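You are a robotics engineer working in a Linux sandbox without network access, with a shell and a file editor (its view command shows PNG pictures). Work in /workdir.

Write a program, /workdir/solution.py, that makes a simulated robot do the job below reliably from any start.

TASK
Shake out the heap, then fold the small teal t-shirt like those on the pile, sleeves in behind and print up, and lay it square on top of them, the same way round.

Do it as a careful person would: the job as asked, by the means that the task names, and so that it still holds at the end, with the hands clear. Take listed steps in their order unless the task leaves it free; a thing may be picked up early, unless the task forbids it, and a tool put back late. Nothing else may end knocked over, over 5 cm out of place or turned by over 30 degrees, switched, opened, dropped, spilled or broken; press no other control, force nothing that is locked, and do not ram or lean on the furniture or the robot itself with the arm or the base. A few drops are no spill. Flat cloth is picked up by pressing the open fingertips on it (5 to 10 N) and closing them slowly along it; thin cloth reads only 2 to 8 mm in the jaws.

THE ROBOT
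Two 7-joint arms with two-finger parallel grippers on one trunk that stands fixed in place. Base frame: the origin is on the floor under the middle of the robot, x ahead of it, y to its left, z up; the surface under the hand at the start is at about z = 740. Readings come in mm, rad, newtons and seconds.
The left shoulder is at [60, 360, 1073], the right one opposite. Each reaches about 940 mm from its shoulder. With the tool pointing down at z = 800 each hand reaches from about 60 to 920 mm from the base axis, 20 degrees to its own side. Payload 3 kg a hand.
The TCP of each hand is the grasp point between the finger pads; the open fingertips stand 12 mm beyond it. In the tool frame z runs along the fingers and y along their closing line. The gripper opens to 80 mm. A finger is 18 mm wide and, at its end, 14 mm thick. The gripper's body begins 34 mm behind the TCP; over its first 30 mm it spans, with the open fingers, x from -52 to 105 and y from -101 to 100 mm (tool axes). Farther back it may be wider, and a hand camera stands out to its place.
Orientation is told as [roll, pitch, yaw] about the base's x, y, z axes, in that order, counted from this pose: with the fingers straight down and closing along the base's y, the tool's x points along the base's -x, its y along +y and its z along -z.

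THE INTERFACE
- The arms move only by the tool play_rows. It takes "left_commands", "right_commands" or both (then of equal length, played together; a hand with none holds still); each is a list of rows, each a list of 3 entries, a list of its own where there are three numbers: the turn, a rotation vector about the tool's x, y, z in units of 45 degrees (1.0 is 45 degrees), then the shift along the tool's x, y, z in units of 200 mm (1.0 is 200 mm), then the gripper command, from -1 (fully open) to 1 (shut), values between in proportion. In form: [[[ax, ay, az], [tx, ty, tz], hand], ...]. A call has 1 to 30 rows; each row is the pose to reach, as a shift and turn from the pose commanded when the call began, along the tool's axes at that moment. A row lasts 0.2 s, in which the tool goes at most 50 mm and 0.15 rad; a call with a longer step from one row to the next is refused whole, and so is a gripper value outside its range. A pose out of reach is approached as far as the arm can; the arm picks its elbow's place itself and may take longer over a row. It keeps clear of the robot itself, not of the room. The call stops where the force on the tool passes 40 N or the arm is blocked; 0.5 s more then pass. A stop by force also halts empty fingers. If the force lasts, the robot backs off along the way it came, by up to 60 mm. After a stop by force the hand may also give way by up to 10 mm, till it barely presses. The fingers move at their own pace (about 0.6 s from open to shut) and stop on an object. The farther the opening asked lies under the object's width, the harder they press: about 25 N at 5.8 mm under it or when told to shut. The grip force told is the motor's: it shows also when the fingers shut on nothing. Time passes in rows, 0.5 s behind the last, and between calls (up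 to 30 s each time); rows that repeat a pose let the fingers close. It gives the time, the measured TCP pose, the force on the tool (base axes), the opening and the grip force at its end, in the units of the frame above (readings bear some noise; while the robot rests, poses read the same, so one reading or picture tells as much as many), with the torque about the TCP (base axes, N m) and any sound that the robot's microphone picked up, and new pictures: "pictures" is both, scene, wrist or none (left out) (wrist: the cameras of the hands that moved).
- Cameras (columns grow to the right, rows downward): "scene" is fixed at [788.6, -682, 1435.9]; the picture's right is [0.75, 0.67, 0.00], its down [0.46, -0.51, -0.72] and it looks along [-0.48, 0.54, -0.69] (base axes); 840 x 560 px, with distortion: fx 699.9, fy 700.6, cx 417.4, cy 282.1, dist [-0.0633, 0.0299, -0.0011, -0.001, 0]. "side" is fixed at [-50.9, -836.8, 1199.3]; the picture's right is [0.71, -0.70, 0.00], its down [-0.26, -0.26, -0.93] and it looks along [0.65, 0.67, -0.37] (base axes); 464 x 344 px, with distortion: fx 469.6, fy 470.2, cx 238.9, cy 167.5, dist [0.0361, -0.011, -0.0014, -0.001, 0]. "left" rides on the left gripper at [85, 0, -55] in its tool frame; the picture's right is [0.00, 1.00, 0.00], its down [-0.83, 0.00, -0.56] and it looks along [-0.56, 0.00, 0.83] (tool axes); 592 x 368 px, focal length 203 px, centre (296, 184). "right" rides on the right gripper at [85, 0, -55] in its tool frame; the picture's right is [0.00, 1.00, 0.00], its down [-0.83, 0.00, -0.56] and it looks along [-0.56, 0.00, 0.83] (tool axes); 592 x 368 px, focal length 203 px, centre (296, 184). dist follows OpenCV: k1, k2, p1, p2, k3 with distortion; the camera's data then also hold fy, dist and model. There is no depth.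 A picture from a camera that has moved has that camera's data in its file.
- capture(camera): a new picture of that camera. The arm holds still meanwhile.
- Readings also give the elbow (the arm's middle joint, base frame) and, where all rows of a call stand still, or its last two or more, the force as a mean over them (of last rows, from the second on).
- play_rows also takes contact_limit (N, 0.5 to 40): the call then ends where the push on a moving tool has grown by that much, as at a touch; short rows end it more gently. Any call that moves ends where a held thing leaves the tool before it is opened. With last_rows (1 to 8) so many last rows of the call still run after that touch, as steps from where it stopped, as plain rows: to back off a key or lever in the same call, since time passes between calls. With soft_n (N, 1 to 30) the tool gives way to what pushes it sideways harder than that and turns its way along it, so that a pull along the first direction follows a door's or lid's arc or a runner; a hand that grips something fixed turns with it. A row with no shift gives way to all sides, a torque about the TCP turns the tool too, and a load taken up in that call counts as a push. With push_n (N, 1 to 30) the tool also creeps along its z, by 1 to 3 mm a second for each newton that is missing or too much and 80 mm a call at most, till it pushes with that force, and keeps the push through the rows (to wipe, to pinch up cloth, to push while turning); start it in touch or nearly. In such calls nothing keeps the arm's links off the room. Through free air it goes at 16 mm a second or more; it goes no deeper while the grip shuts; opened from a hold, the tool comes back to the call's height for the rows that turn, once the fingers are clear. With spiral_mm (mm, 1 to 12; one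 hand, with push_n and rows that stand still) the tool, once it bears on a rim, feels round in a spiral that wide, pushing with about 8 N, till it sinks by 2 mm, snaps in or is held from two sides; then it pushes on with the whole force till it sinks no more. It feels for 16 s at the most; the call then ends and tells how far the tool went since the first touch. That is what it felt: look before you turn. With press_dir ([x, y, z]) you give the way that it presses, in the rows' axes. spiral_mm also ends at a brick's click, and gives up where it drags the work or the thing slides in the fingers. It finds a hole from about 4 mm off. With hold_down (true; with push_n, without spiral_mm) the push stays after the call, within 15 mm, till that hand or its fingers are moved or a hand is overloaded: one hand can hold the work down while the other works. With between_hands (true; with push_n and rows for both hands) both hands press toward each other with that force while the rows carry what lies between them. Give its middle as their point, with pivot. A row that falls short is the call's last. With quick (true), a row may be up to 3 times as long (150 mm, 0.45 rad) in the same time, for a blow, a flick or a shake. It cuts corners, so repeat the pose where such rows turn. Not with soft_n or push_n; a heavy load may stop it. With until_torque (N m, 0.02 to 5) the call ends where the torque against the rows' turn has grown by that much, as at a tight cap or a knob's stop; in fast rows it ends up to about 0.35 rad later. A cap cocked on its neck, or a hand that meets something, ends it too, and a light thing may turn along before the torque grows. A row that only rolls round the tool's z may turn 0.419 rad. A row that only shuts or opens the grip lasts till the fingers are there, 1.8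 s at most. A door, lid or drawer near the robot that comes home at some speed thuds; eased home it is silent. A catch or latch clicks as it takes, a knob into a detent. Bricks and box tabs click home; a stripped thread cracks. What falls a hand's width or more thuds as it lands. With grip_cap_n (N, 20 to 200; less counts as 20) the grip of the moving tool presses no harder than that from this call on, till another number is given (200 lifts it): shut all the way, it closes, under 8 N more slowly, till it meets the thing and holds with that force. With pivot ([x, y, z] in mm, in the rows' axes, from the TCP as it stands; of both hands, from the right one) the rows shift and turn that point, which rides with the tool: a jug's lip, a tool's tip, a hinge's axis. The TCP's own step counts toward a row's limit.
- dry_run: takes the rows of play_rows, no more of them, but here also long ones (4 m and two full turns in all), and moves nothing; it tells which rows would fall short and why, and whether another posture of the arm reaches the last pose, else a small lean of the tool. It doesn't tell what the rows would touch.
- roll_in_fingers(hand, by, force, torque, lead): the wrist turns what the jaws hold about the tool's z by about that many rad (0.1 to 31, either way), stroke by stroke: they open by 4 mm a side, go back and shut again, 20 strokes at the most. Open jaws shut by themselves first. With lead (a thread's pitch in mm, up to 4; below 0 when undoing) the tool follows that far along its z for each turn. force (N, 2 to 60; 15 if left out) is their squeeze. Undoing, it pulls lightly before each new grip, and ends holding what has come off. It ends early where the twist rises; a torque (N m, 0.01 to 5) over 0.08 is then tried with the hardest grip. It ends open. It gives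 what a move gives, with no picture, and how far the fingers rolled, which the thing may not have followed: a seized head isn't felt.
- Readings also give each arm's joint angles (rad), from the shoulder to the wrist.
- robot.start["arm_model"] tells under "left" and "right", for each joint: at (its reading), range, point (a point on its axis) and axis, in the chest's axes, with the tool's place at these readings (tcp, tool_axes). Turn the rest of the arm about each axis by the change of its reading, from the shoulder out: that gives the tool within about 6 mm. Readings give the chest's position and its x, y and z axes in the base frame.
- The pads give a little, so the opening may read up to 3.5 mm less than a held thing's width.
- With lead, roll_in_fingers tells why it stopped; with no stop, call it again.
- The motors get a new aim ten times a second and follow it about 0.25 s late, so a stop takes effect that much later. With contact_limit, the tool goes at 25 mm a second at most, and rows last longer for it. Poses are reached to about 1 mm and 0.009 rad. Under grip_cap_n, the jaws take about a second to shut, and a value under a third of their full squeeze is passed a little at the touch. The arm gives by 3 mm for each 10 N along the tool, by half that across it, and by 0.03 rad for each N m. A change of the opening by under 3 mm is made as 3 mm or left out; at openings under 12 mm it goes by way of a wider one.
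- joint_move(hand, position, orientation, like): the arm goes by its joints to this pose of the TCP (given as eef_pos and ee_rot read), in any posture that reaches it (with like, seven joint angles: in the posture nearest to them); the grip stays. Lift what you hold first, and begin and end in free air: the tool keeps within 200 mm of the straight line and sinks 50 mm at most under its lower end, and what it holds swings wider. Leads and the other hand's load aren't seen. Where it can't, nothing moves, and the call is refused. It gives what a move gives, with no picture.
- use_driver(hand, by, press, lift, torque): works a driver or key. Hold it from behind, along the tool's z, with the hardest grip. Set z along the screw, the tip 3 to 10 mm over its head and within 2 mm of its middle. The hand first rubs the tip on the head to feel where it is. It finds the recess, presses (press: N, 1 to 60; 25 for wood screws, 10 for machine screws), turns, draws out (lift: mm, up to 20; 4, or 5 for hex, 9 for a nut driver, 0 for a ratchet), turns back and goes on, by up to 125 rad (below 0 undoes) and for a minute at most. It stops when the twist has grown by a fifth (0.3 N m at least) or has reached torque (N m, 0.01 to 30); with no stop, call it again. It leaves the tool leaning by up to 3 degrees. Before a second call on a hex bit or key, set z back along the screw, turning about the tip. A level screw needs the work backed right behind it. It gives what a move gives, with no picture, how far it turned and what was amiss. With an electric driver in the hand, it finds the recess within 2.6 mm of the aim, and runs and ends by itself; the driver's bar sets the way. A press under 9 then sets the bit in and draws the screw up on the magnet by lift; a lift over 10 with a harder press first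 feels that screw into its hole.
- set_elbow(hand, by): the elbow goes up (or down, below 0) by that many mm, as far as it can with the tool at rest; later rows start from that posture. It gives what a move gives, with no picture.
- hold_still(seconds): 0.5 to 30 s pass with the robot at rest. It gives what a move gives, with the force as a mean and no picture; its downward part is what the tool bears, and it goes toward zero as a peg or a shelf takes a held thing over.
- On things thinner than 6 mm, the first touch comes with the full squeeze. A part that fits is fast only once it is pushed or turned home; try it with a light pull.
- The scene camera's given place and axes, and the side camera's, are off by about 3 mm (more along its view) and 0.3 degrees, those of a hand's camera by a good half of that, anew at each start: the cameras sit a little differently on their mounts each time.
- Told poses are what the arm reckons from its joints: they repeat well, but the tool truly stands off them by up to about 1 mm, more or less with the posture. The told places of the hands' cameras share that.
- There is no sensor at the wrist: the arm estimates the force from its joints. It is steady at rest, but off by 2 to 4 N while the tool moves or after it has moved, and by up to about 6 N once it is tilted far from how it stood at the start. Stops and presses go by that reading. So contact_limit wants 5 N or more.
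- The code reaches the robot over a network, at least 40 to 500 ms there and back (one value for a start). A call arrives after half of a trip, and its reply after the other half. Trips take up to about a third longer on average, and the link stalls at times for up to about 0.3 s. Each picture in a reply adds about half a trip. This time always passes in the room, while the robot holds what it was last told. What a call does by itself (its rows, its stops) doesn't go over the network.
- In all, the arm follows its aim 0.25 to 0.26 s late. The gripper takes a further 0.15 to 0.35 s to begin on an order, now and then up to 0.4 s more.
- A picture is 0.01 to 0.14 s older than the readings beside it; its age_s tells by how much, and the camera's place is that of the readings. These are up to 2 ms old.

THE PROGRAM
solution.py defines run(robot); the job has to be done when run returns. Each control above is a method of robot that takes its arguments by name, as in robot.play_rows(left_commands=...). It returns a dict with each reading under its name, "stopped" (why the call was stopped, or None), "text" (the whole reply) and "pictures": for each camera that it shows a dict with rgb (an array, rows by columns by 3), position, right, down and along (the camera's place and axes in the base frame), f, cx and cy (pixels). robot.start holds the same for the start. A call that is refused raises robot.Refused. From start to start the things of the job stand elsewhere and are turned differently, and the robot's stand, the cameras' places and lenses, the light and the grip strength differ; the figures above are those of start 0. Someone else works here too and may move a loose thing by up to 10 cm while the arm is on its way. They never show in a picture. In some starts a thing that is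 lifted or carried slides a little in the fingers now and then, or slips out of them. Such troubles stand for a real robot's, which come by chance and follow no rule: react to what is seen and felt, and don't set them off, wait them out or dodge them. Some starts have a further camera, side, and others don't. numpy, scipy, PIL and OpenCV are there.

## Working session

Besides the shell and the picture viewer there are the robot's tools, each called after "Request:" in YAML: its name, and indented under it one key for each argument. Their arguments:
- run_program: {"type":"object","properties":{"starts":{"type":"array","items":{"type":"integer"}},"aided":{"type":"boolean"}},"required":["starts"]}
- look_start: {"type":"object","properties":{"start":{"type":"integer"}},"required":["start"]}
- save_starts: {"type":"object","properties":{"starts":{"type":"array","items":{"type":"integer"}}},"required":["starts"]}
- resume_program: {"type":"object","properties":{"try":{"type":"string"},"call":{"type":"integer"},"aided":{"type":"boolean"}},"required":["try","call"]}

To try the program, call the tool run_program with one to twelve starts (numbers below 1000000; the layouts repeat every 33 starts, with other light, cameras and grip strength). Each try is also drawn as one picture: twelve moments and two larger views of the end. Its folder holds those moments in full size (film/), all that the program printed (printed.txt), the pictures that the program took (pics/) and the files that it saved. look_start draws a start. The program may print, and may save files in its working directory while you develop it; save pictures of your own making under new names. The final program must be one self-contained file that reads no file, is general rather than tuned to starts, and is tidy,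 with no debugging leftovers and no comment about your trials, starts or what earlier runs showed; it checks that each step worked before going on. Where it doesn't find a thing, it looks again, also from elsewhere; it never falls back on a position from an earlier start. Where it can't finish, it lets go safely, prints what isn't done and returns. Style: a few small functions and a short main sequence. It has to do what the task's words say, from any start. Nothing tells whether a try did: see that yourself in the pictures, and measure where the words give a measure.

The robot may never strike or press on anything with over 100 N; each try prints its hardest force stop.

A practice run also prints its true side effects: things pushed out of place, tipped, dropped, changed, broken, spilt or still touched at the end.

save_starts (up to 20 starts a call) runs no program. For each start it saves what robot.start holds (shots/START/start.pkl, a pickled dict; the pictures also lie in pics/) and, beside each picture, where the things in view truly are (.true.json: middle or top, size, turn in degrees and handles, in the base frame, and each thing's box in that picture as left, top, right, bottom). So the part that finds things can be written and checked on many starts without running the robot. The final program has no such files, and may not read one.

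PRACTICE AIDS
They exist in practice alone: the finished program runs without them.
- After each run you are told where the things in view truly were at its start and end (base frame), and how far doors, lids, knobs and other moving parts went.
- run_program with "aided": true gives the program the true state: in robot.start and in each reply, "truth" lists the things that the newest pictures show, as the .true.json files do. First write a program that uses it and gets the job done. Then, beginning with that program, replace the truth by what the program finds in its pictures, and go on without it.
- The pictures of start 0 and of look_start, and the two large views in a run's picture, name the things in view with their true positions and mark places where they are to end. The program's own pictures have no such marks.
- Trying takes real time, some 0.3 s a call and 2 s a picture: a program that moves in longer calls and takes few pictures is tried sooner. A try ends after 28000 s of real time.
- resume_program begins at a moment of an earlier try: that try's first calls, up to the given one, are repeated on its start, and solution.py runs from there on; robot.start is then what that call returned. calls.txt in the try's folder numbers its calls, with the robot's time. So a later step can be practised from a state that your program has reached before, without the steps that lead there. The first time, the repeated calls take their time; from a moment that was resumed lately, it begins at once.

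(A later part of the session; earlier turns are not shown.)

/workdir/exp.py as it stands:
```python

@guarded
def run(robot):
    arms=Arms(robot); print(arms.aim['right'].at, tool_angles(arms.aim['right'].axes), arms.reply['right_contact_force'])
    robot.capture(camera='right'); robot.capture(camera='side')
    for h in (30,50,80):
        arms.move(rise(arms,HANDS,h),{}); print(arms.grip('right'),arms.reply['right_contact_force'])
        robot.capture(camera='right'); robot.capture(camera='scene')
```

View /workdir/tmp/a.png

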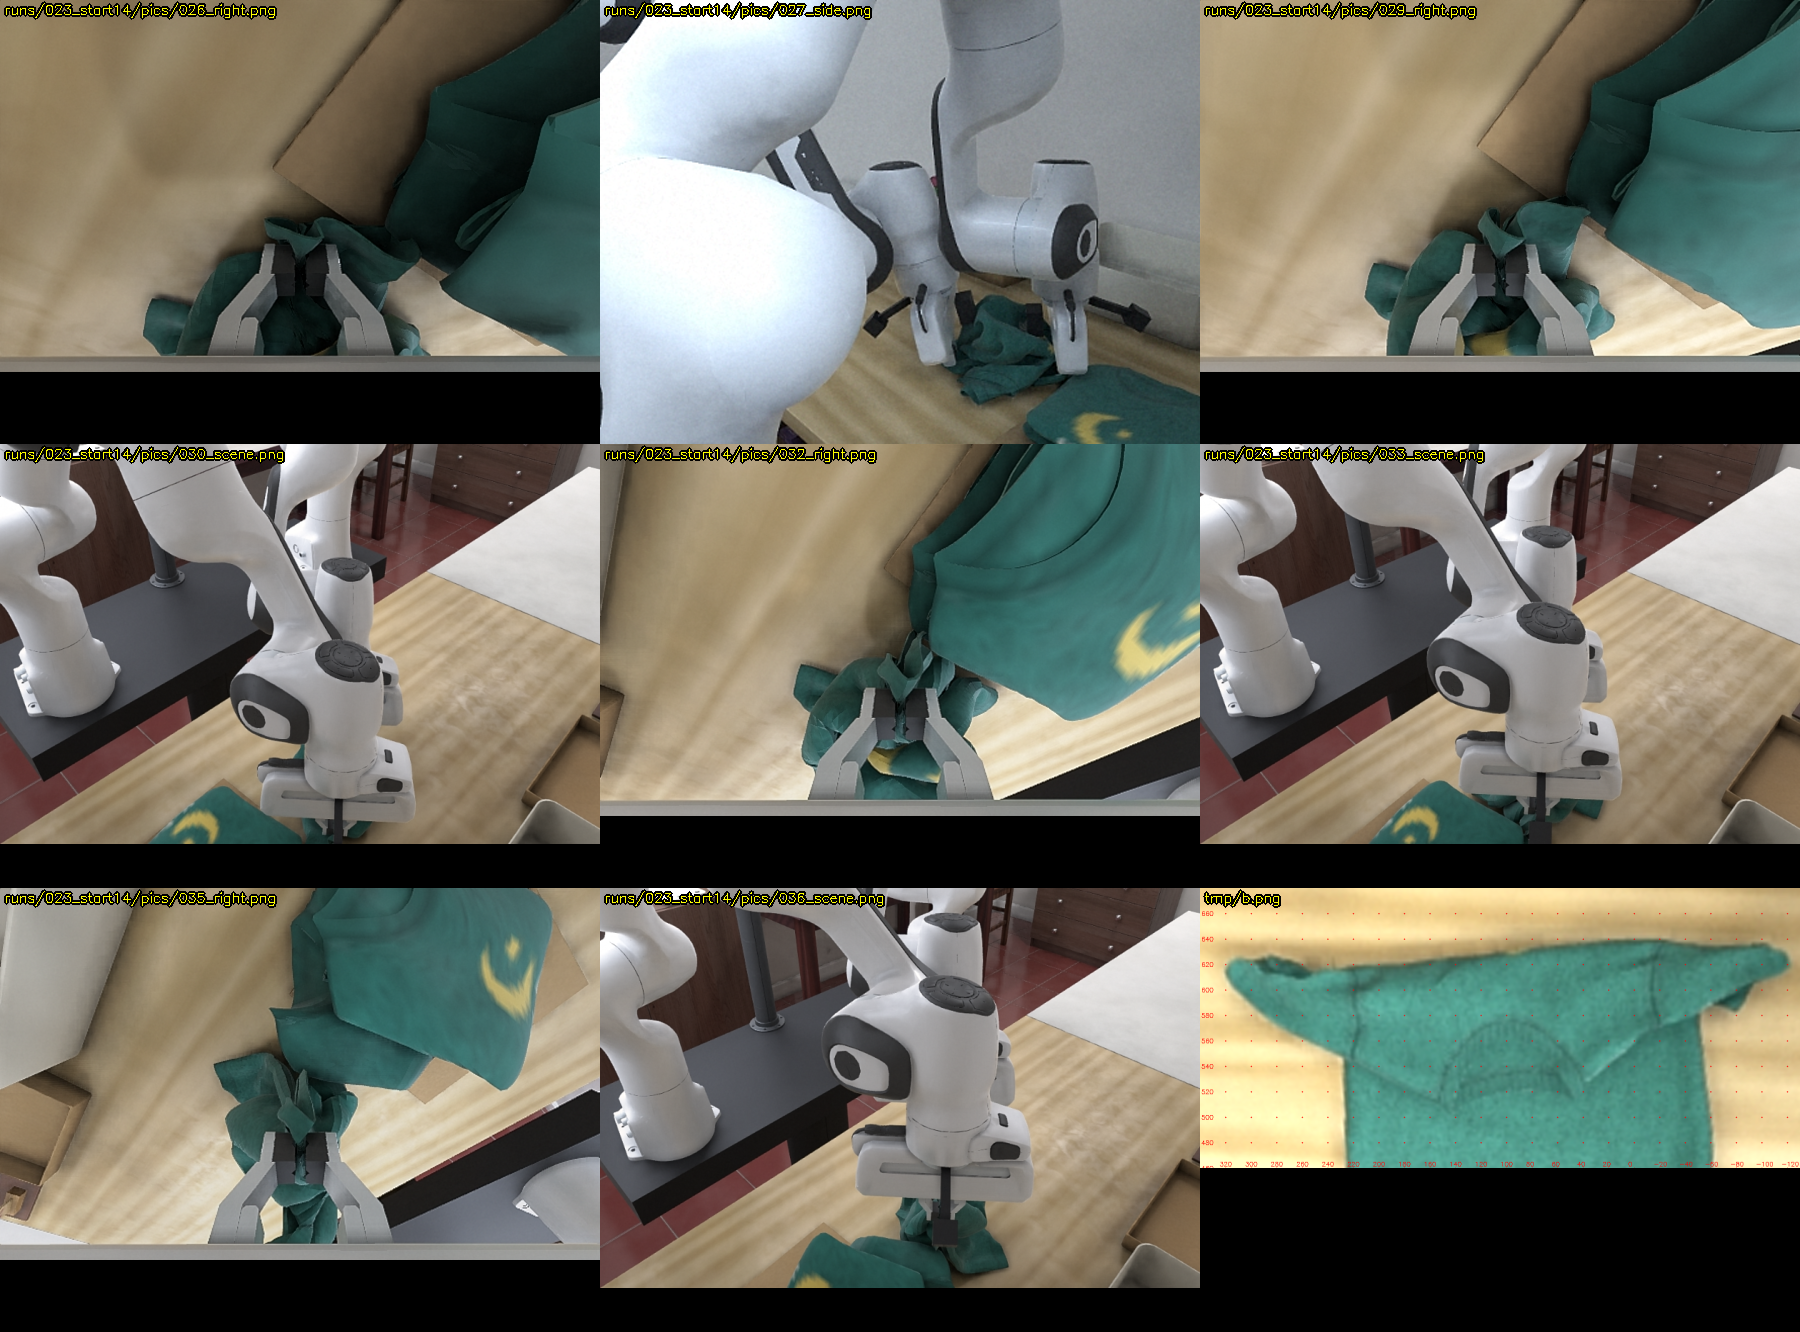

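```bash
cd /workdir; ls; ls src; wc -l src/*.py; cat mk.sh; cat src/a_base.py
```

```text
exp.py
geo.py
lib0.py
mk.sh
mont.py
pics
runs
shots
sm.sh
solution.py
src
start0
summ.py
summ2.py
tmp
vo.py
a_base.py
b_spread.py
c_fold.py
dbg.py
  258 src/a_base.py
  241 src/b_spread.py
   60 src/c_fold.py
   39 src/dbg.py
  598 total
cat src/a_base.py src/b_spread.py $(ls src/c_*.py 2>/dev/null) src/dbg.py exp.py > solution.py; python -c "import ast;ast.parse(open('solution.py').read())"; date
"""Shake out a t-shirt, fold it and lay it on the pile. Lengths are in mm, angles in rad."""
from collections import namedtuple

import cv2
import numpy as np
from scipy.ndimage import gaussian_filter1d
from scipy.spatial import cKDTree
from scipy.spatial.transform import Rotation

HANDS = ("left", "right")
SIDE = {"left": 1, "right": -1}
OTHER = {"left": "right", "right": "left"}
SHOULDER = {"left": np.array([60.0, 360.0]), "right": np.array([60.0, -360.0])}
SHOULDER_Z = 1073.0
TABLE = 740.0
OPEN = 80.0
FINGERS_DOWN = np.diag([-1.0, 1.0, -1.0])

MAP_ORIGIN = np.array([100.0, -1150.0])
MAP_SIZE = (1050, 1750)
FINGER_IN_VIEW = np.array([[166, 232], [226, 232], [226, 300], [185, 368], [50, 368]])

# Half the flat shirt as (up from the hem, out from the middle).
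HEM_CORNER, ARMPIT, CUFF, SLEEVE_TIP, SHOULDER_SEAM, COLLAR_TIP, NAPE = HALF_SHIRT = np.array(
    [[0, 144], [232, 147], [222, 183], [287, 230], [348, 118], [382, 49], [360, 0]], float)

Aim = namedtuple("Aim", "at axes gap", defaults=(None, None, None))


class Setback(Exception):
    """A step did not come out as it should."""


# ---------------------------------------------------------------- geometry

def unit(angle):
    return np.array([np.cos(angle), np.sin(angle)])


def heading(vector):
    return np.arctan2(vector[1], vector[0])


def wrapped(angle):
    return (angle + np.pi) % (2 * np.pi) - np.pi


def at_height(xy, z):
    return np.array([xy[0], xy[1], z], float)


def tool_axes(roll=0.0, pitch=0.0, yaw=0.0):
    return Rotation.from_euler("xyz", [roll, pitch, yaw]).as_matrix() @ FINGERS_DOWN


def tool_angles(axes):
    return Rotation.from_matrix(axes @ FINGERS_DOWN).as_euler("xyz")


def turn_between(axes, other):
    return Rotation.from_matrix(axes.T @ other).as_rotvec()


def partway(axes, other, share):
    return axes @ Rotation.from_rotvec(turn_between(axes, other) * share).as_matrix()


def within_reach(hand, at, axes):
    """The axes, leaned no more than it takes for the wrist to be neither too near nor too far."""
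    out = at - at_height(SHOULDER[hand], SHOULDER_Z)
    hinge = np.array([out[1], -out[0], 0]) / np.linalg.norm(out[:2])
    options = []
    for lean in np.linspace(-0.6, 0.6, 61):
        leaned = Rotation.from_rotvec(hinge * lean).as_matrix() @ axes
        flange = out - 207 * leaned[:, 2]
        along = flange @ leaned[:, 2]
        wrist = np.hypot(along, np.linalg.norm(flange - along * leaned[:, 2]) - 88)
        options.append((max(wrist - 702, 212 - wrist, 0) + abs(lean), lean, leaned))
    return min(options)[2]


def tip_drop(axes, gap):
    """How far the lowest fingertip lies under the TCP."""
    return np.abs(axes[2]) @ [7, gap / 2 + 7, 12]


# ---------------------------------------------------------------- the arms

class Arms:
    """Both arms, driven by aims in the base frame."""

    def __init__(self, robot):
        self.robot, self.reply, self.aim = robot, robot.start, {}
        for hand in HANDS:
            gap = self.grip(hand)
            self.adopt(hand, min(gap, OPEN) if gap > 15 else 0.0)

    def adopt(self, hand, gap):
        """Take the measured pose as the one that the next rows start from."""
        self.aim[hand] = Aim(np.array(self.reply[hand + "_eef_pos"], float),
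                             tool_axes(*self.reply[hand + "_ee_rot"]), gap)

    def grip(self, hand):
        return self.reply[hand + "_gripper_width"]

    def rows(self, stages, step):
        """Cut the way through the stages into rows, each a dict of aims."""
        now = {hand: self.aim[hand] for hand in HANDS if any(hand in stage for stage in stages)}
        rows = []
        for stage in stages:
            goal = {hand: Aim(*(old if new is None else new for old, new in zip(aim, stage.get(hand, Aim()))))
                    for hand, aim in now.items()}
            for hand in stage:
                goal[hand] = goal[hand]._replace(axes=within_reach(hand, goal[hand].at, goal[hand].axes))
            count = int(np.ceil(max(max(np.linalg.norm(goal[hand].at - aim.at) / step,
                                        np.linalg.norm(turn_between(aim.axes, goal[hand].axes)) / 0.14, 1)
                                    for hand, aim in now.items())))
            rows += [{hand: Aim(aim.at + (goal[hand].at - aim.at) * share,
                                partway(aim.axes, goal[hand].axes, share), goal[hand].gap)
                      for hand, aim in now.items()} for share in np.arange(1, count + 1) / count]
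            now = goal
        return rows

    def command(self, hand, aim):
        start = self.aim[hand]
        return [(turn_between(start.axes, aim.axes) / (np.pi / 4)).tolist(),
                (start.axes.T @ (aim.at - start.at) / 200).tolist(), float(1 - aim.gap / 40)]

    def move(self, *stages, step=45.0, **options):
        """Go through the stages, each a dict from hand to Aim; an empty one waits for a row."""
        rows = self.rows(stages, step)
        feeling = "push_n" in options or "contact_limit" in options
        for first in range(0, len(rows), 30):
            part = rows[first:first + 30]
            commands = {hand + "_commands": [self.command(hand, row[hand]) for row in part] for hand in part[0]}
            self.reply = self.robot.play_rows(**commands, **options)
            stopped = self.reply["stopped"]
            miss = max(np.linalg.norm(aim.at - self.reply[hand + "_eef_pos"]) for hand, aim in part[-1].items())
            self.aim.update(part[-1])
            if stopped or feeling or miss > 12:
                for hand, aim in part[-1].items():
                    self.adopt(hand, aim.gap)
            if miss > 12 and not feeling:
                raise Setback(stopped or "a hand did not get where it should")
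            if stopped:
                return

    def travel(self, hand, at, axes):
        """Move through free air, arriving with the elbow up."""
        out = at[:2] - SHOULDER[hand]
        bend, angles = (np.linalg.norm(out) - 480) / 330, tool_angles(within_reach(hand, at, axes))
        twist = wrapped(SIDE[hand] * (angles[2] - heading(out)) + np.pi / 4) - np.pi / 4
        like = [-SIDE[hand] * heading(out), bend, 0, 2.3 - bend, 0, 1, twist]
        self.reply = self.robot.joint_move(hand=hand, position=[float(v) for v in at],
                                           orientation=angles.tolist(), like=[float(v) for v in like])
        self.adopt(hand, self.aim[hand].gap)
        if self.reply["stopped"]:
            raise Setback(self.reply["stopped"])

    def park(self, hand):
        spot = np.array([380.0, SIDE[hand] * 390.0, 1030.0])
        if np.linalg.norm(self.aim[hand].at - spot) > 20:
            self.travel(hand, spot, tool_axes())

    def picture(self, hand):
        if self.aim[hand].gap < OPEN:
            self.move({hand: Aim(gap=OPEN)})
        return self.robot.capture(camera=hand)["pictures"][hand]

    def look_down(self, hand, xy, z=1090.0):
        """A picture with the spot xy under the camera, or as nearly so as the arm reaches."""
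        out = np.asarray(xy) + [60, 0] - SHOULDER[hand]
        short = out * max(0, 1 - 690 / np.linalg.norm(out))
        self.travel(hand, at_height(SHOULDER[hand] + out - short, z), tool_axes(pitch=0.35 - np.arctan(short[0] / 380)))
        return self.picture(hand)


# ---------------------------------------------------------------- seeing

def from_above(picture, image, z):
    """An image of the camera drawn onto the level plane at z: x by columns, y by rows, 1 mm a pixel."""
    lens = np.array([[picture["f"], 0, picture["cx"]], [0, picture["f"], picture["cy"]], [0, 0, 1]])
    axes = np.array([picture["right"], picture["down"], picture["along"]])
    plane = np.column_stack([[1, 0, 0], [0, 1, 0], at_height(MAP_ORIGIN, z) - picture["position"]])
    return cv2.warpPerspective(image, lens @ axes @ plane, MAP_SIZE, flags=cv2.INTER_LINEAR | cv2.WARP_INVERSE_MAP)


def colour_lead(picture, strong, weak):
    """By what share one colour channel leads another, pixel by pixel."""
    rgb = cv2.GaussianBlur(picture["rgb"].astype(np.float32), (0, 0), 0.7)
    return (rgb[..., strong] - rgb[..., weak]) / (rgb[..., strong] + rgb[..., weak] + 20)


def clear_view(picture):
    """The part of a hand's picture that its open fingers leave free."""
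    free = np.zeros(picture["rgb"].shape[:2], np.uint8)
    free[2:345, 2:-2] = 1
    mirrored = FINGER_IN_VIEW * [-1, 1] + [free.shape[1], 0]
    return cv2.fillPoly(free, [FINGER_IN_VIEW, mirrored], 0)


def contours(mask, least_area=3000):
    found, _ = cv2.findContours(mask.astype(np.uint8), cv2.RETR_EXTERNAL, cv2.CHAIN_APPROX_NONE)
    return [contour for contour in found if cv2.contourArea(contour) > least_area]


def cloth_map(pictures, z=TABLE + 4):
    """Where teal things are at height z, less whatever any of the pictures shows to be bare."""
    cloth, bare = np.zeros(MAP_SIZE[::-1], bool), np.zeros(MAP_SIZE[::-1], bool)
    for picture in pictures:
        seen = from_above(picture, clear_view(picture), z) > 0
        lead = from_above(picture, colour_lead(picture, 1, 0), z) * seen
        teal = cv2.morphologyEx((lead > 0.07).astype(np.uint8), cv2.MORPH_CLOSE, disc(4))
        solid = [contour for contour in contours(teal, 300) if cloth_colour(lead, contour)]
        teal = cv2.drawContours(np.zeros_like(teal), solid, -1, 1, cv2.FILLED) > 0
        cloth |= teal
        bare |= seen & ~teal
    return cv2.morphologyEx((cloth & ~bare).astype(np.uint8), cv2.MORPH_OPEN, disc(1))


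def disc(radius):
    return cv2.getStructuringElement(cv2.MORPH_ELLIPSE, (2 * radius + 1, 2 * radius + 1))


def outlines(mask):
    return [contour[:, 0] + MAP_ORIGIN for contour in contours(mask)]


def filled(outline):
    return cv2.fillPoly(np.zeros(MAP_SIZE[::-1], np.uint8), [np.int32(outline - MAP_ORIGIN)], 1)


def cloth_colour(lead, contour):
    x, y, width, height = cv2.boundingRect(contour)
    return np.mean(lead[y:y + height, x:x + width] > 0.15) > 0.1


def table_front(picture):
    """The x of the table's near edge: where the picture turns most sharply to the yellow of wood."""
    x, y = np.int32(picture["position"][:2] - MAP_ORIGIN)
    first = max(x - 190, 0)
    yellow = from_above(picture, colour_lead(picture, 1, 2), TABLE)[y - 100:y + 100, first:x + 400]
    rise = np.convolve(np.percentile(yellow, 60, axis=0), [1] * 12 + [-1] * 12, "valid")
    return MAP_ORIGIN[0] + first + 12 + np.argmax(rise)


def middle_of(outline):
    moments = cv2.moments(outline.astype(np.float32))
    return np.array([moments["m10"], moments["m01"]]) / moments["m00"]


def area_of(outline):
    return cv2.contourArea(outline.astype(np.float32))


def squareness(outline):
    """The share that an outline fills of the smallest rectangle round it."""
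    return area_of(outline) / np.prod(cv2.minAreaRect(outline.astype(np.float32))[1])
```

```bash
cd /workdir; cat src/b_spread.py; cat src/c_fold.py; cat src/dbg.py; cat exp.py
```

```text
class Frame:
    """A place on the table with an up direction (towards the collar) and a left one."""

    def __init__(self, origin, angle):
        self.origin, self.angle = np.asarray(origin, float), angle
        self.up, self.left = unit(angle), unit(angle + np.pi / 2)

    def place(self, points):
        return self.origin + np.asarray(points) @ [self.up, self.left]

    def local(self, points):
        return (np.asarray(points) - self.origin) @ np.transpose([self.up, self.left])


def shirt_edge():
    """Points all round the flat shirt, about 5 mm apart."""
    corners = np.vstack([HALF_SHIRT, HALF_SHIRT[-2::-1] * [1, -1], HALF_SHIRT[:1]])
    return np.vstack([np.linspace(a, b, int(np.linalg.norm(b - a) / 5), endpoint=False)
                      for a, b in zip(corners, corners[1:])])


def settle(model, outline, frame):
    """Shift and turn the frame till the model's points lie on the outline; gives it and their distances."""
    tree = cKDTree(outline)
    for scale in np.geomspace(20, 4, 24):
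        distance, index = tree.query(frame.place(model))
        weight = 1 / (1 + (distance / scale) ** 2) ** 2
        own, seen = (np.average(points, 0, weight) for points in (model, outline[index]))
        spread = ((model - own) * weight[:, None]).T @ (outline[index] - seen)
        angle = np.arctan2(spread[0, 1] - spread[1, 0], spread[0, 0] + spread[1, 1])
        frame = Frame(seen - Frame([0, 0], angle).place(own), angle)
    return frame, tree.query(frame.place(model))[0]


def fit_shirt(outline):
    """The frame at the middle of the hem in which most of the shirt's edge lies on the outline."""
    edge, fits = shirt_edge(), []
    for angle in np.arange(12) * np.pi / 6:
        frame = Frame(middle_of(outline), angle)
        hem = np.percentile(frame.local(outline)[:, 0], 8)
        fits.append(settle(edge, outline, Frame(frame.place([hem, 0]), angle)))
    return max(fits, key=lambda fit: np.sum(fit[1] < 7))


def far_ends(outline):
    """Spots just inside the two tips of an outline that lie farthest apart from left to right."""
    hull = cv2.convexHull(outline.astype(np.float32))[:, 0]
    between = hull[:, None] - hull[None]
    score = np.linalg.norm(between, axis=2) + 0.15 * between[..., 1]
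    inside = np.argwhere(filled(outline))[:, ::-1] + MAP_ORIGIN
    tips = hull[list(np.unravel_index(np.argmax(score), score.shape))]
    return {hand: inside[np.linalg.norm(inside - tip, axis=1) < 42].mean(0) for hand, tip in zip(HANDS, tips)}


# ---------------------------------------------------------------- finding things

class Table:
    """What is known of the table: its near edge, the pile, and where the shirt was last seen."""

    def __init__(self, arms):
        self.arms = arms
        arms.park("right")
        self.front = table_front(arms.look_down("left", [370, 130]))
        self.hem = self.front + np.interp(self.front, [350, 480], [35, 20])
        arms.park("left")
        spot, pictures = np.array([self.front + 200, -380.0]), []
        for shift in ([0, 0], [0, 130], [-110, 0], [110, 0], [0, 260]):
            pictures.append(arms.look_down("right", spot + shift))
            cores = outlines(cv2.morphologyEx(cloth_map(pictures[-2:], TABLE + 30), cv2.MORPH_OPEN, disc(35)))
            if len(pictures) > 1 and len(cores) == 2:
                heap, self.pile = sorted(cores, key=lambda core: area_of(core) * squareness(core))
                self.shirt_at = middle_of(heap)
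                self.lane = min(max(0.0, self.pile[:, 1].max() + 325), self.pile[:, 1].max() + 540)
                return
            if cores:
                spot = np.mean([middle_of(core) for core in cores], 0)
        raise Setback("the heap and the pile were not found")

    def shirt_in(self, pictures):
        """The outline of the loose shirt, or None."""
        pile = cv2.dilate(filled(cv2.boxPoints(cv2.minAreaRect(self.pile.astype(np.float32)))), disc(25))
        found = outlines(cv2.morphologyEx(cloth_map(pictures) & (1 - pile), cv2.MORPH_OPEN, disc(2)))
        found = [outline for outline in found if area_of(outline) > 12000]
        if not found:
            return None
        outline = min(found, key=lambda outline: np.linalg.norm(middle_of(outline) - self.shirt_at))
        self.shirt_at = middle_of(outline)
        return outline

    def look_at_shirt(self, hand="left"):
        """The shirt's outline from above, and the picture."""
        for hand in (hand, OTHER[hand], hand):
            self.arms.park(OTHER[hand])
            spot = self.shirt_at.copy()
            picture = self.arms.look_down(hand, spot)
            outline = self.shirt_in([picture])
            if outline is not None and np.linalg.norm(self.shirt_at - spot) < 110:
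                return outline, picture
        raise Setback("the shirt was not found")


# ---------------------------------------------------------------- taking hold

def abreast(hand, across=np.pi / 2, lean=0.0, tip=0.0):
    """Axes for two hands side by side along the heading across: cameras and lean outward, fingers tipped ahead."""
    return tool_axes(roll=SIDE[hand] * tip, pitch=-lean, yaw=across - np.pi * (hand == "left"))


def come_down(arms, holds, clearance):
    """Lower open fingers till their tips are that clear of the table; holds gives an Aim for each hand."""
    lowest = {}
    for hand, (spot, axes, gap) in holds.items():
        axes = within_reach(hand, at_height(spot, TABLE + 15), axes)
        lowest[hand] = Aim(at_height(spot, TABLE + clearance + tip_drop(axes, gap)), axes, gap)
    arms.move(*({hand: aim._replace(at=aim.at + [0, 0, height]) for hand, aim in lowest.items()}
                for height in (45, 18, 7, 3, 0, 0)))


def shut(arms, hands, press=None):
    """Close the fingers, pressing them on the cloth if asked, and make sure that they hold some."""
    close = {hand: Aim(gap=0.0) for hand in hands}
    if press:
        arms.move({hand: Aim() for hand in hands}, {}, {}, close, {}, push_n=press)
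    else:
        arms.move(close, {})
    check_hold(arms, hands)


def check_hold(arms, hands):
    for hand in hands:
        if arms.grip(hand) < 0.7:
            raise Setback(f"the {hand} hand holds no cloth")


def rise(arms, hands, height, gap=None):
    return {hand: Aim(arms.aim[hand].at + [0, 0, height], gap=gap) for hand in hands}


def hover_over_ends(arms, table):
    """Bring the hands over the two far ends of the heap, making sure that it still lies there."""
    for _ in range(4):
        for hand in ("right", "left"):
            spot = table.shirt_at + [-20, SIDE[hand] * 190]
            arms.travel(hand, at_height(spot, 930), abreast(hand, lean=0.15))
        pictures = [arms.picture(hand) for hand in HANDS]
        outline = table.shirt_in(pictures)
        if outline is None:
            table.look_at_shirt("right")
            continue
        ends = far_ends(outline)
        across = heading(ends["left"] - ends["right"])
        holds = {hand: Aim(ends[hand], abreast(hand, across, lean=0.1 + SIDE[hand] * 0.18), 34.0) for hand in HANDS}
        arms.move({hand: Aim(at_height(aim.at, 850), aim.axes) for hand, aim in holds.items()}, {})
        again = table.shirt_in(pictures + [arms.picture(hand) for hand in HANDS])
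        show(pictures[0], "heap", [outline], ends.values(), r=150)
        if again is not None and area_of(again) > 0.88 * area_of(outline):
            return holds
        arms.move(rise(arms, HANDS, 90))
    raise Setback("the heap does not lie still")


# ---------------------------------------------------------------- shaking out

def pair(x, y, z, span):
    """A stage with the hands side by side, span apart."""
    return {hand: Aim(np.array([x, y + SIDE[hand] * span / 2, z]), abreast(hand)) for hand in HANDS}


def span_of(arms):
    return np.linalg.norm(arms.aim["left"].at - arms.aim["right"].at)


def shake_out(arms, table):
    """Lift the shirt by two ends, pull it taut, shake it and lay it out away from the robot."""
    come_down(arms, hover_over_ends(arms, table), 6)
    shut(arms, HANDS, press=6)
    print("ends", [arms.grip(h) for h in HANDS])
    x, y = max(table.hem, 340), table.lane
    arms.move(rise(arms, HANDS, 160), pair(x, y, 1110, max(span_of(arms), 190)), {})
    check_hold(arms, HANDS)
    arms.move(pair(x, y, 1110, 480), contact_limit=7)
    check_hold(arms, HANDS)
    span = span_of(arms) - 22
    print("span", round(span), [arms.grip(h) for h in HANDS])
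    arms.move(*(pair(x, y, z, span) for z in (1110, 1190, 1090, 1190, 1090, 1110)), step=140, quick=True)
    check_hold(arms, HANDS)
    arms.move(pair(table.hem - 15, y, TABLE + 297, span), {}, pair(table.hem + 245, y, TABLE + 26, span), {}, step=40)
    let_go(arms, {hand: unit(0) for hand in HANDS})
    table.shirt_at = np.array([table.hem + 130, y])


def let_go(arms, onward):
    """Open the fingers while they go on the way they came, so that neither pushes the cloth back."""
    def ahead(distance, height):
        return {hand: Aim(arms.aim[hand].at + at_height(way * distance, height), gap=26.0) for hand, way in onward.items()}
    arms.move(ahead(4, 0), ahead(12, 2), ahead(16, 12), ahead(16, 85))


def swing_over(arms, goals, height):
    """Carry what the hands hold to their goals in an arch."""
    starts = dict(arms.aim)
    count = int(max(np.linalg.norm(goal.at - starts[hand].at) for hand, goal in goals.items()) / 40) + 4
    stages = [{hand: Aim(starts[hand].at + (goal.at - starts[hand].at) * (1 - np.cos(angle)) / 2
                         + [0, 0, height * np.sin(angle)], partway(starts[hand].axes, goal.axes, angle / np.pi))
               for hand, goal in goals.items()} for angle in np.linspace(0, np.pi, count + 1)[1:]]
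    arms.move(*stages, {})
    check_hold(arms, goals)


def shoulder_edge(picture, frame, outline, out):
    """Where the edge of a shoulder that lies turned down on the back shows as a dark line."""
    own = frame.local(outline)
    crease = own[np.abs(own[:, 1] - out) < 15, 0].max()
    ups, aside = np.arange(crease - 130, crease - 40), np.arange(-20, 15)
    points = frame.place(np.stack(np.broadcast_arrays(ups[:, None] + 0.55 * aside, out + np.sign(out) * aside), -1))
    green = from_above(picture, picture["rgb"][..., 1].astype(np.float32), TABLE + 8)
    shade = np.log(1 + cv2.remap(green, np.float32(points - MAP_ORIGIN), None, cv2.INTER_LINEAR).mean(1))
    likely = np.exp(-((ups - (2 * crease - 353)) / 22) ** 2)
    dip = (gaussian_filter1d(shade, 9) - gaussian_filter1d(shade, 2) + 0.02) * likely
    print("edge", round(crease), round(crease - ups[np.argmax(dip)]), np.round(dip.max(), 3))
    return frame.place([ups[np.argmax(dip)], out]), crease - ups[np.argmax(dip)]


def turn_up_shoulders(arms, table, picture, frame, outline):
    """Take the shoulders, which lie turned down on the back, and swing them over to where they belong."""
    holds, goals = {}, {}
    edges = {hand: shoulder_edge(picture, frame, outline, SIDE[hand] * 97) for hand in HANDS}
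    reach = max(spot[0] + 2 * depth for spot, depth in edges.values())
    short = max(0.0, reach - SHOULDER["left"][0] - np.sqrt(850 ** 2 - (263 + abs(table.lane)) ** 2))
    for hand, (spot, _) in edges.items():
        holds[hand] = Aim(spot + frame.up * 3, abreast(hand, frame.angle + np.pi / 2, lean=0.05), 44.0)
        goals[hand] = Aim(np.array([reach - short, table.lane + SIDE[hand] * 97, TABLE + 25 + min(short, 25)]), abreast(hand))
        arms.travel(hand, at_height(spot, 880), holds[hand].axes)
    come_down(arms, holds, 6.5)
    shut(arms, HANDS)
    print("shoulders", [arms.grip(h) for h in HANDS])
    swing_over(arms, goals, 55)
    let_go(arms, {hand: unit(0) for hand in HANDS})
    table.shirt_at = np.array([reach - 150, table.lane])


# ---------------------------------------------------------------- folding

def corner_of(outline, frame, near, way, radius=60):
    """The point of the outline that sticks out farthest that way, of those near a point of the frame."""
    own = frame.local(outline)
    own = own[np.linalg.norm(own - near, axis=1) < radius]
    if not len(own):
        raise Setback("a corner of the shirt is not where it should be")
    return own[np.argmax(own @ way)]


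def fold_in(arms, hand, frame, start, end, height, clearance, under=0.5, gap=34.0):
    """Take the edge at start and lay it down at end, both in the shirt's frame."""
    side, goal = SIDE[hand], at_height(frame.place(end), TABLE + 13 + clearance)
    # At long reach the hand leans, and its camera has to be on the side that rises.
    flip = Rotation.from_rotvec([0, 0, np.pi * (np.linalg.norm(goal[:2] - SHOULDER[hand]) > 810)]).as_matrix()
    hold = Aim(frame.place(start), tool_axes(roll=-side * 0.06, yaw=frame.angle) @ flip, gap)
    arms.park(OTHER[hand])
    arms.travel(hand, at_height(hold.at, 860), hold.axes)
    come_down(arms, {hand: hold}, under)
    shut(arms, [hand])
    print("fold_in", hand, np.round(start), np.round(end), arms.grip(hand))
    swing_over(arms, {hand: Aim(goal, tool_axes(roll=side * 0.3, yaw=frame.angle) @ flip)}, height)
    let_go(arms, {hand: -side * frame.left})


def look_again(table, hand, frame, half_width, tag):
    outline, picture = table.look_at_shirt(hand)
    frame = follow(outline, frame, half_width)
    show(picture, tag, [outline, frame.place(shirt_edge())])
    own = frame.local(outline)
    print("   edge", [int((SIDE[hand] * own[np.abs(own[:, 0] - u) < 8, 1]).max()) for u in (15, 80, 160, 240, 320)])
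    return frame, outline


def fold_sleeve(arms, table, hand, frame, outline, half_width):
    side = np.array([1, SIDE[hand]])
    tip = corner_of(outline, frame, SLEEVE_TIP * side, [0.25, 0.97] * side, 80)
    end = [SLEEVE_TIP[0] - 3, 2 * half_width - SLEEVE_TIP[1] + 42]
    fold_in(arms, hand, frame, tip - [3, 14] * side, end * side, 85, 19)
    return look_again(table, hand, frame, half_width, "sleeve")


def fold_hem_corner(arms, table, hand, frame, outline, half_width):
    side = np.array([1, SIDE[hand]])
    corner = corner_of(outline, frame, HEM_CORNER * side, [-0.4, 0.9] * side, 80) * side
    end = [16, 2 * half_width - HEM_CORNER[1] + 22]
    if corner[1] > HEM_CORNER[1] - 22:
        fold_in(arms, hand, frame, (corner + [14, -8]) * side, end * side, 32, 11)
    elif corner[1] > half_width + 4:
        fold_in(arms, hand, frame, [18, 2 * corner[1] - HEM_CORNER[1] + 10] * side, end * side, 10, 11, 6.5, 30.0)
    return look_again(table, hand, frame, half_width, "hem")


def follow(outline, frame, half_width):
    """The shirt's frame after a fold, from the part of its edge that no fold moves."""
    edge = shirt_edge()
    return settle(edge[np.abs(edge[:, 1]) < half_width - 12], outline, frame)[0]


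# ---- dev only
import pickle, traceback
class Spy:
    def __init__(s,r): s.r=r; s.start=r.start; s.Refused=r.Refused; s.n=0; s.t=0
    def __getattr__(s,k):
        f=getattr(s.r,k)
        def g(**a):
            o=f(**a); s.n+=1; s.t=o.get('t',s.t)
            if o.get('stopped') and 'as was asked' not in o['stopped']: print('  [%d] STOP'%s.n,o['stopped'][:110])
            for kk,v in o.items():
                if 'reach' in kk or 'short' in kk: print('  [%d]'%s.n,kk,str(v)[:200])
            if k=='capture' and o.get('truth'):
                t=o['truth']; t=t.get('things') if isinstance(t,dict) else t
                for x in t:
                    if x['name'].startswith('small') and x['lies_open']!=s.__dict__.get('lo'): s.lo=x['lies_open']; print('  [%d] t=%.0f'%(s.n,s.t),x['centre'],'top',x['top_z'],'open',x['lies_open'],[list(map(int,c)) for c in x['own_corners']])
            return o
        return g
_k=[0]
def show(picture,tag,lines=(),pts=(),c=None,r=280,z=744):
    im=from_above(picture,np.clip(picture['rgb'][...,::-1]*1.25,0,255).astype(np.uint8),z)
    cols=[(0,0,255),(0,255,255),(255,0,255)]
    for i,l in enumerate(lines): cv2.polylines(im,[np.int32(np.round(l-MAP_ORIGIN))],True,cols[i%3],1)
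    for p in pts: cv2.circle(im,tuple(int(v) for v in np.round(p[:2]-MAP_ORIGIN)),3,(0,128,255),-1)
    if c is None: c=middle_of(lines[0])
    x,y=(np.array(c)-MAP_ORIGIN).astype(int)
    im=cv2.copyMakeBorder(im,r,r,r,r,0)[y:y+2*r,x:x+2*r]
    _k[0]+=1; cv2.imwrite('d%02d_%s.jpg'%(_k[0],tag),np.ascontiguousarray(im.transpose(1,0,2)[::-1,::-1]))

import os
START=int(os.getcwd().split('start')[-1]) if 'start' in os.getcwd() else 0
def guarded(f):
    def run(robot):
        robot=Spy(robot)
        try: f(robot)
        except Exception as e:
            tb=traceback.extract_tb(e.__traceback__); print('FAIL',repr(e)[:200],[t.name for t in tb][2:],'call',robot.n)
    return run

@guarded
def run(robot):
    arms=Arms(robot); print(arms.aim['right'].at, tool_angles(arms.aim['right'].axes), arms.reply['right_contact_force'])
    robot.capture(camera='right'); robot.capture(camera='side')
    for h in (30,50,80):
        arms.move(rise(arms,HANDS,h),{}); print(arms.grip('right'),arms.reply['right_contact_force'])
        robot.capture(camera='right'); robot.capture(camera='scene')
```

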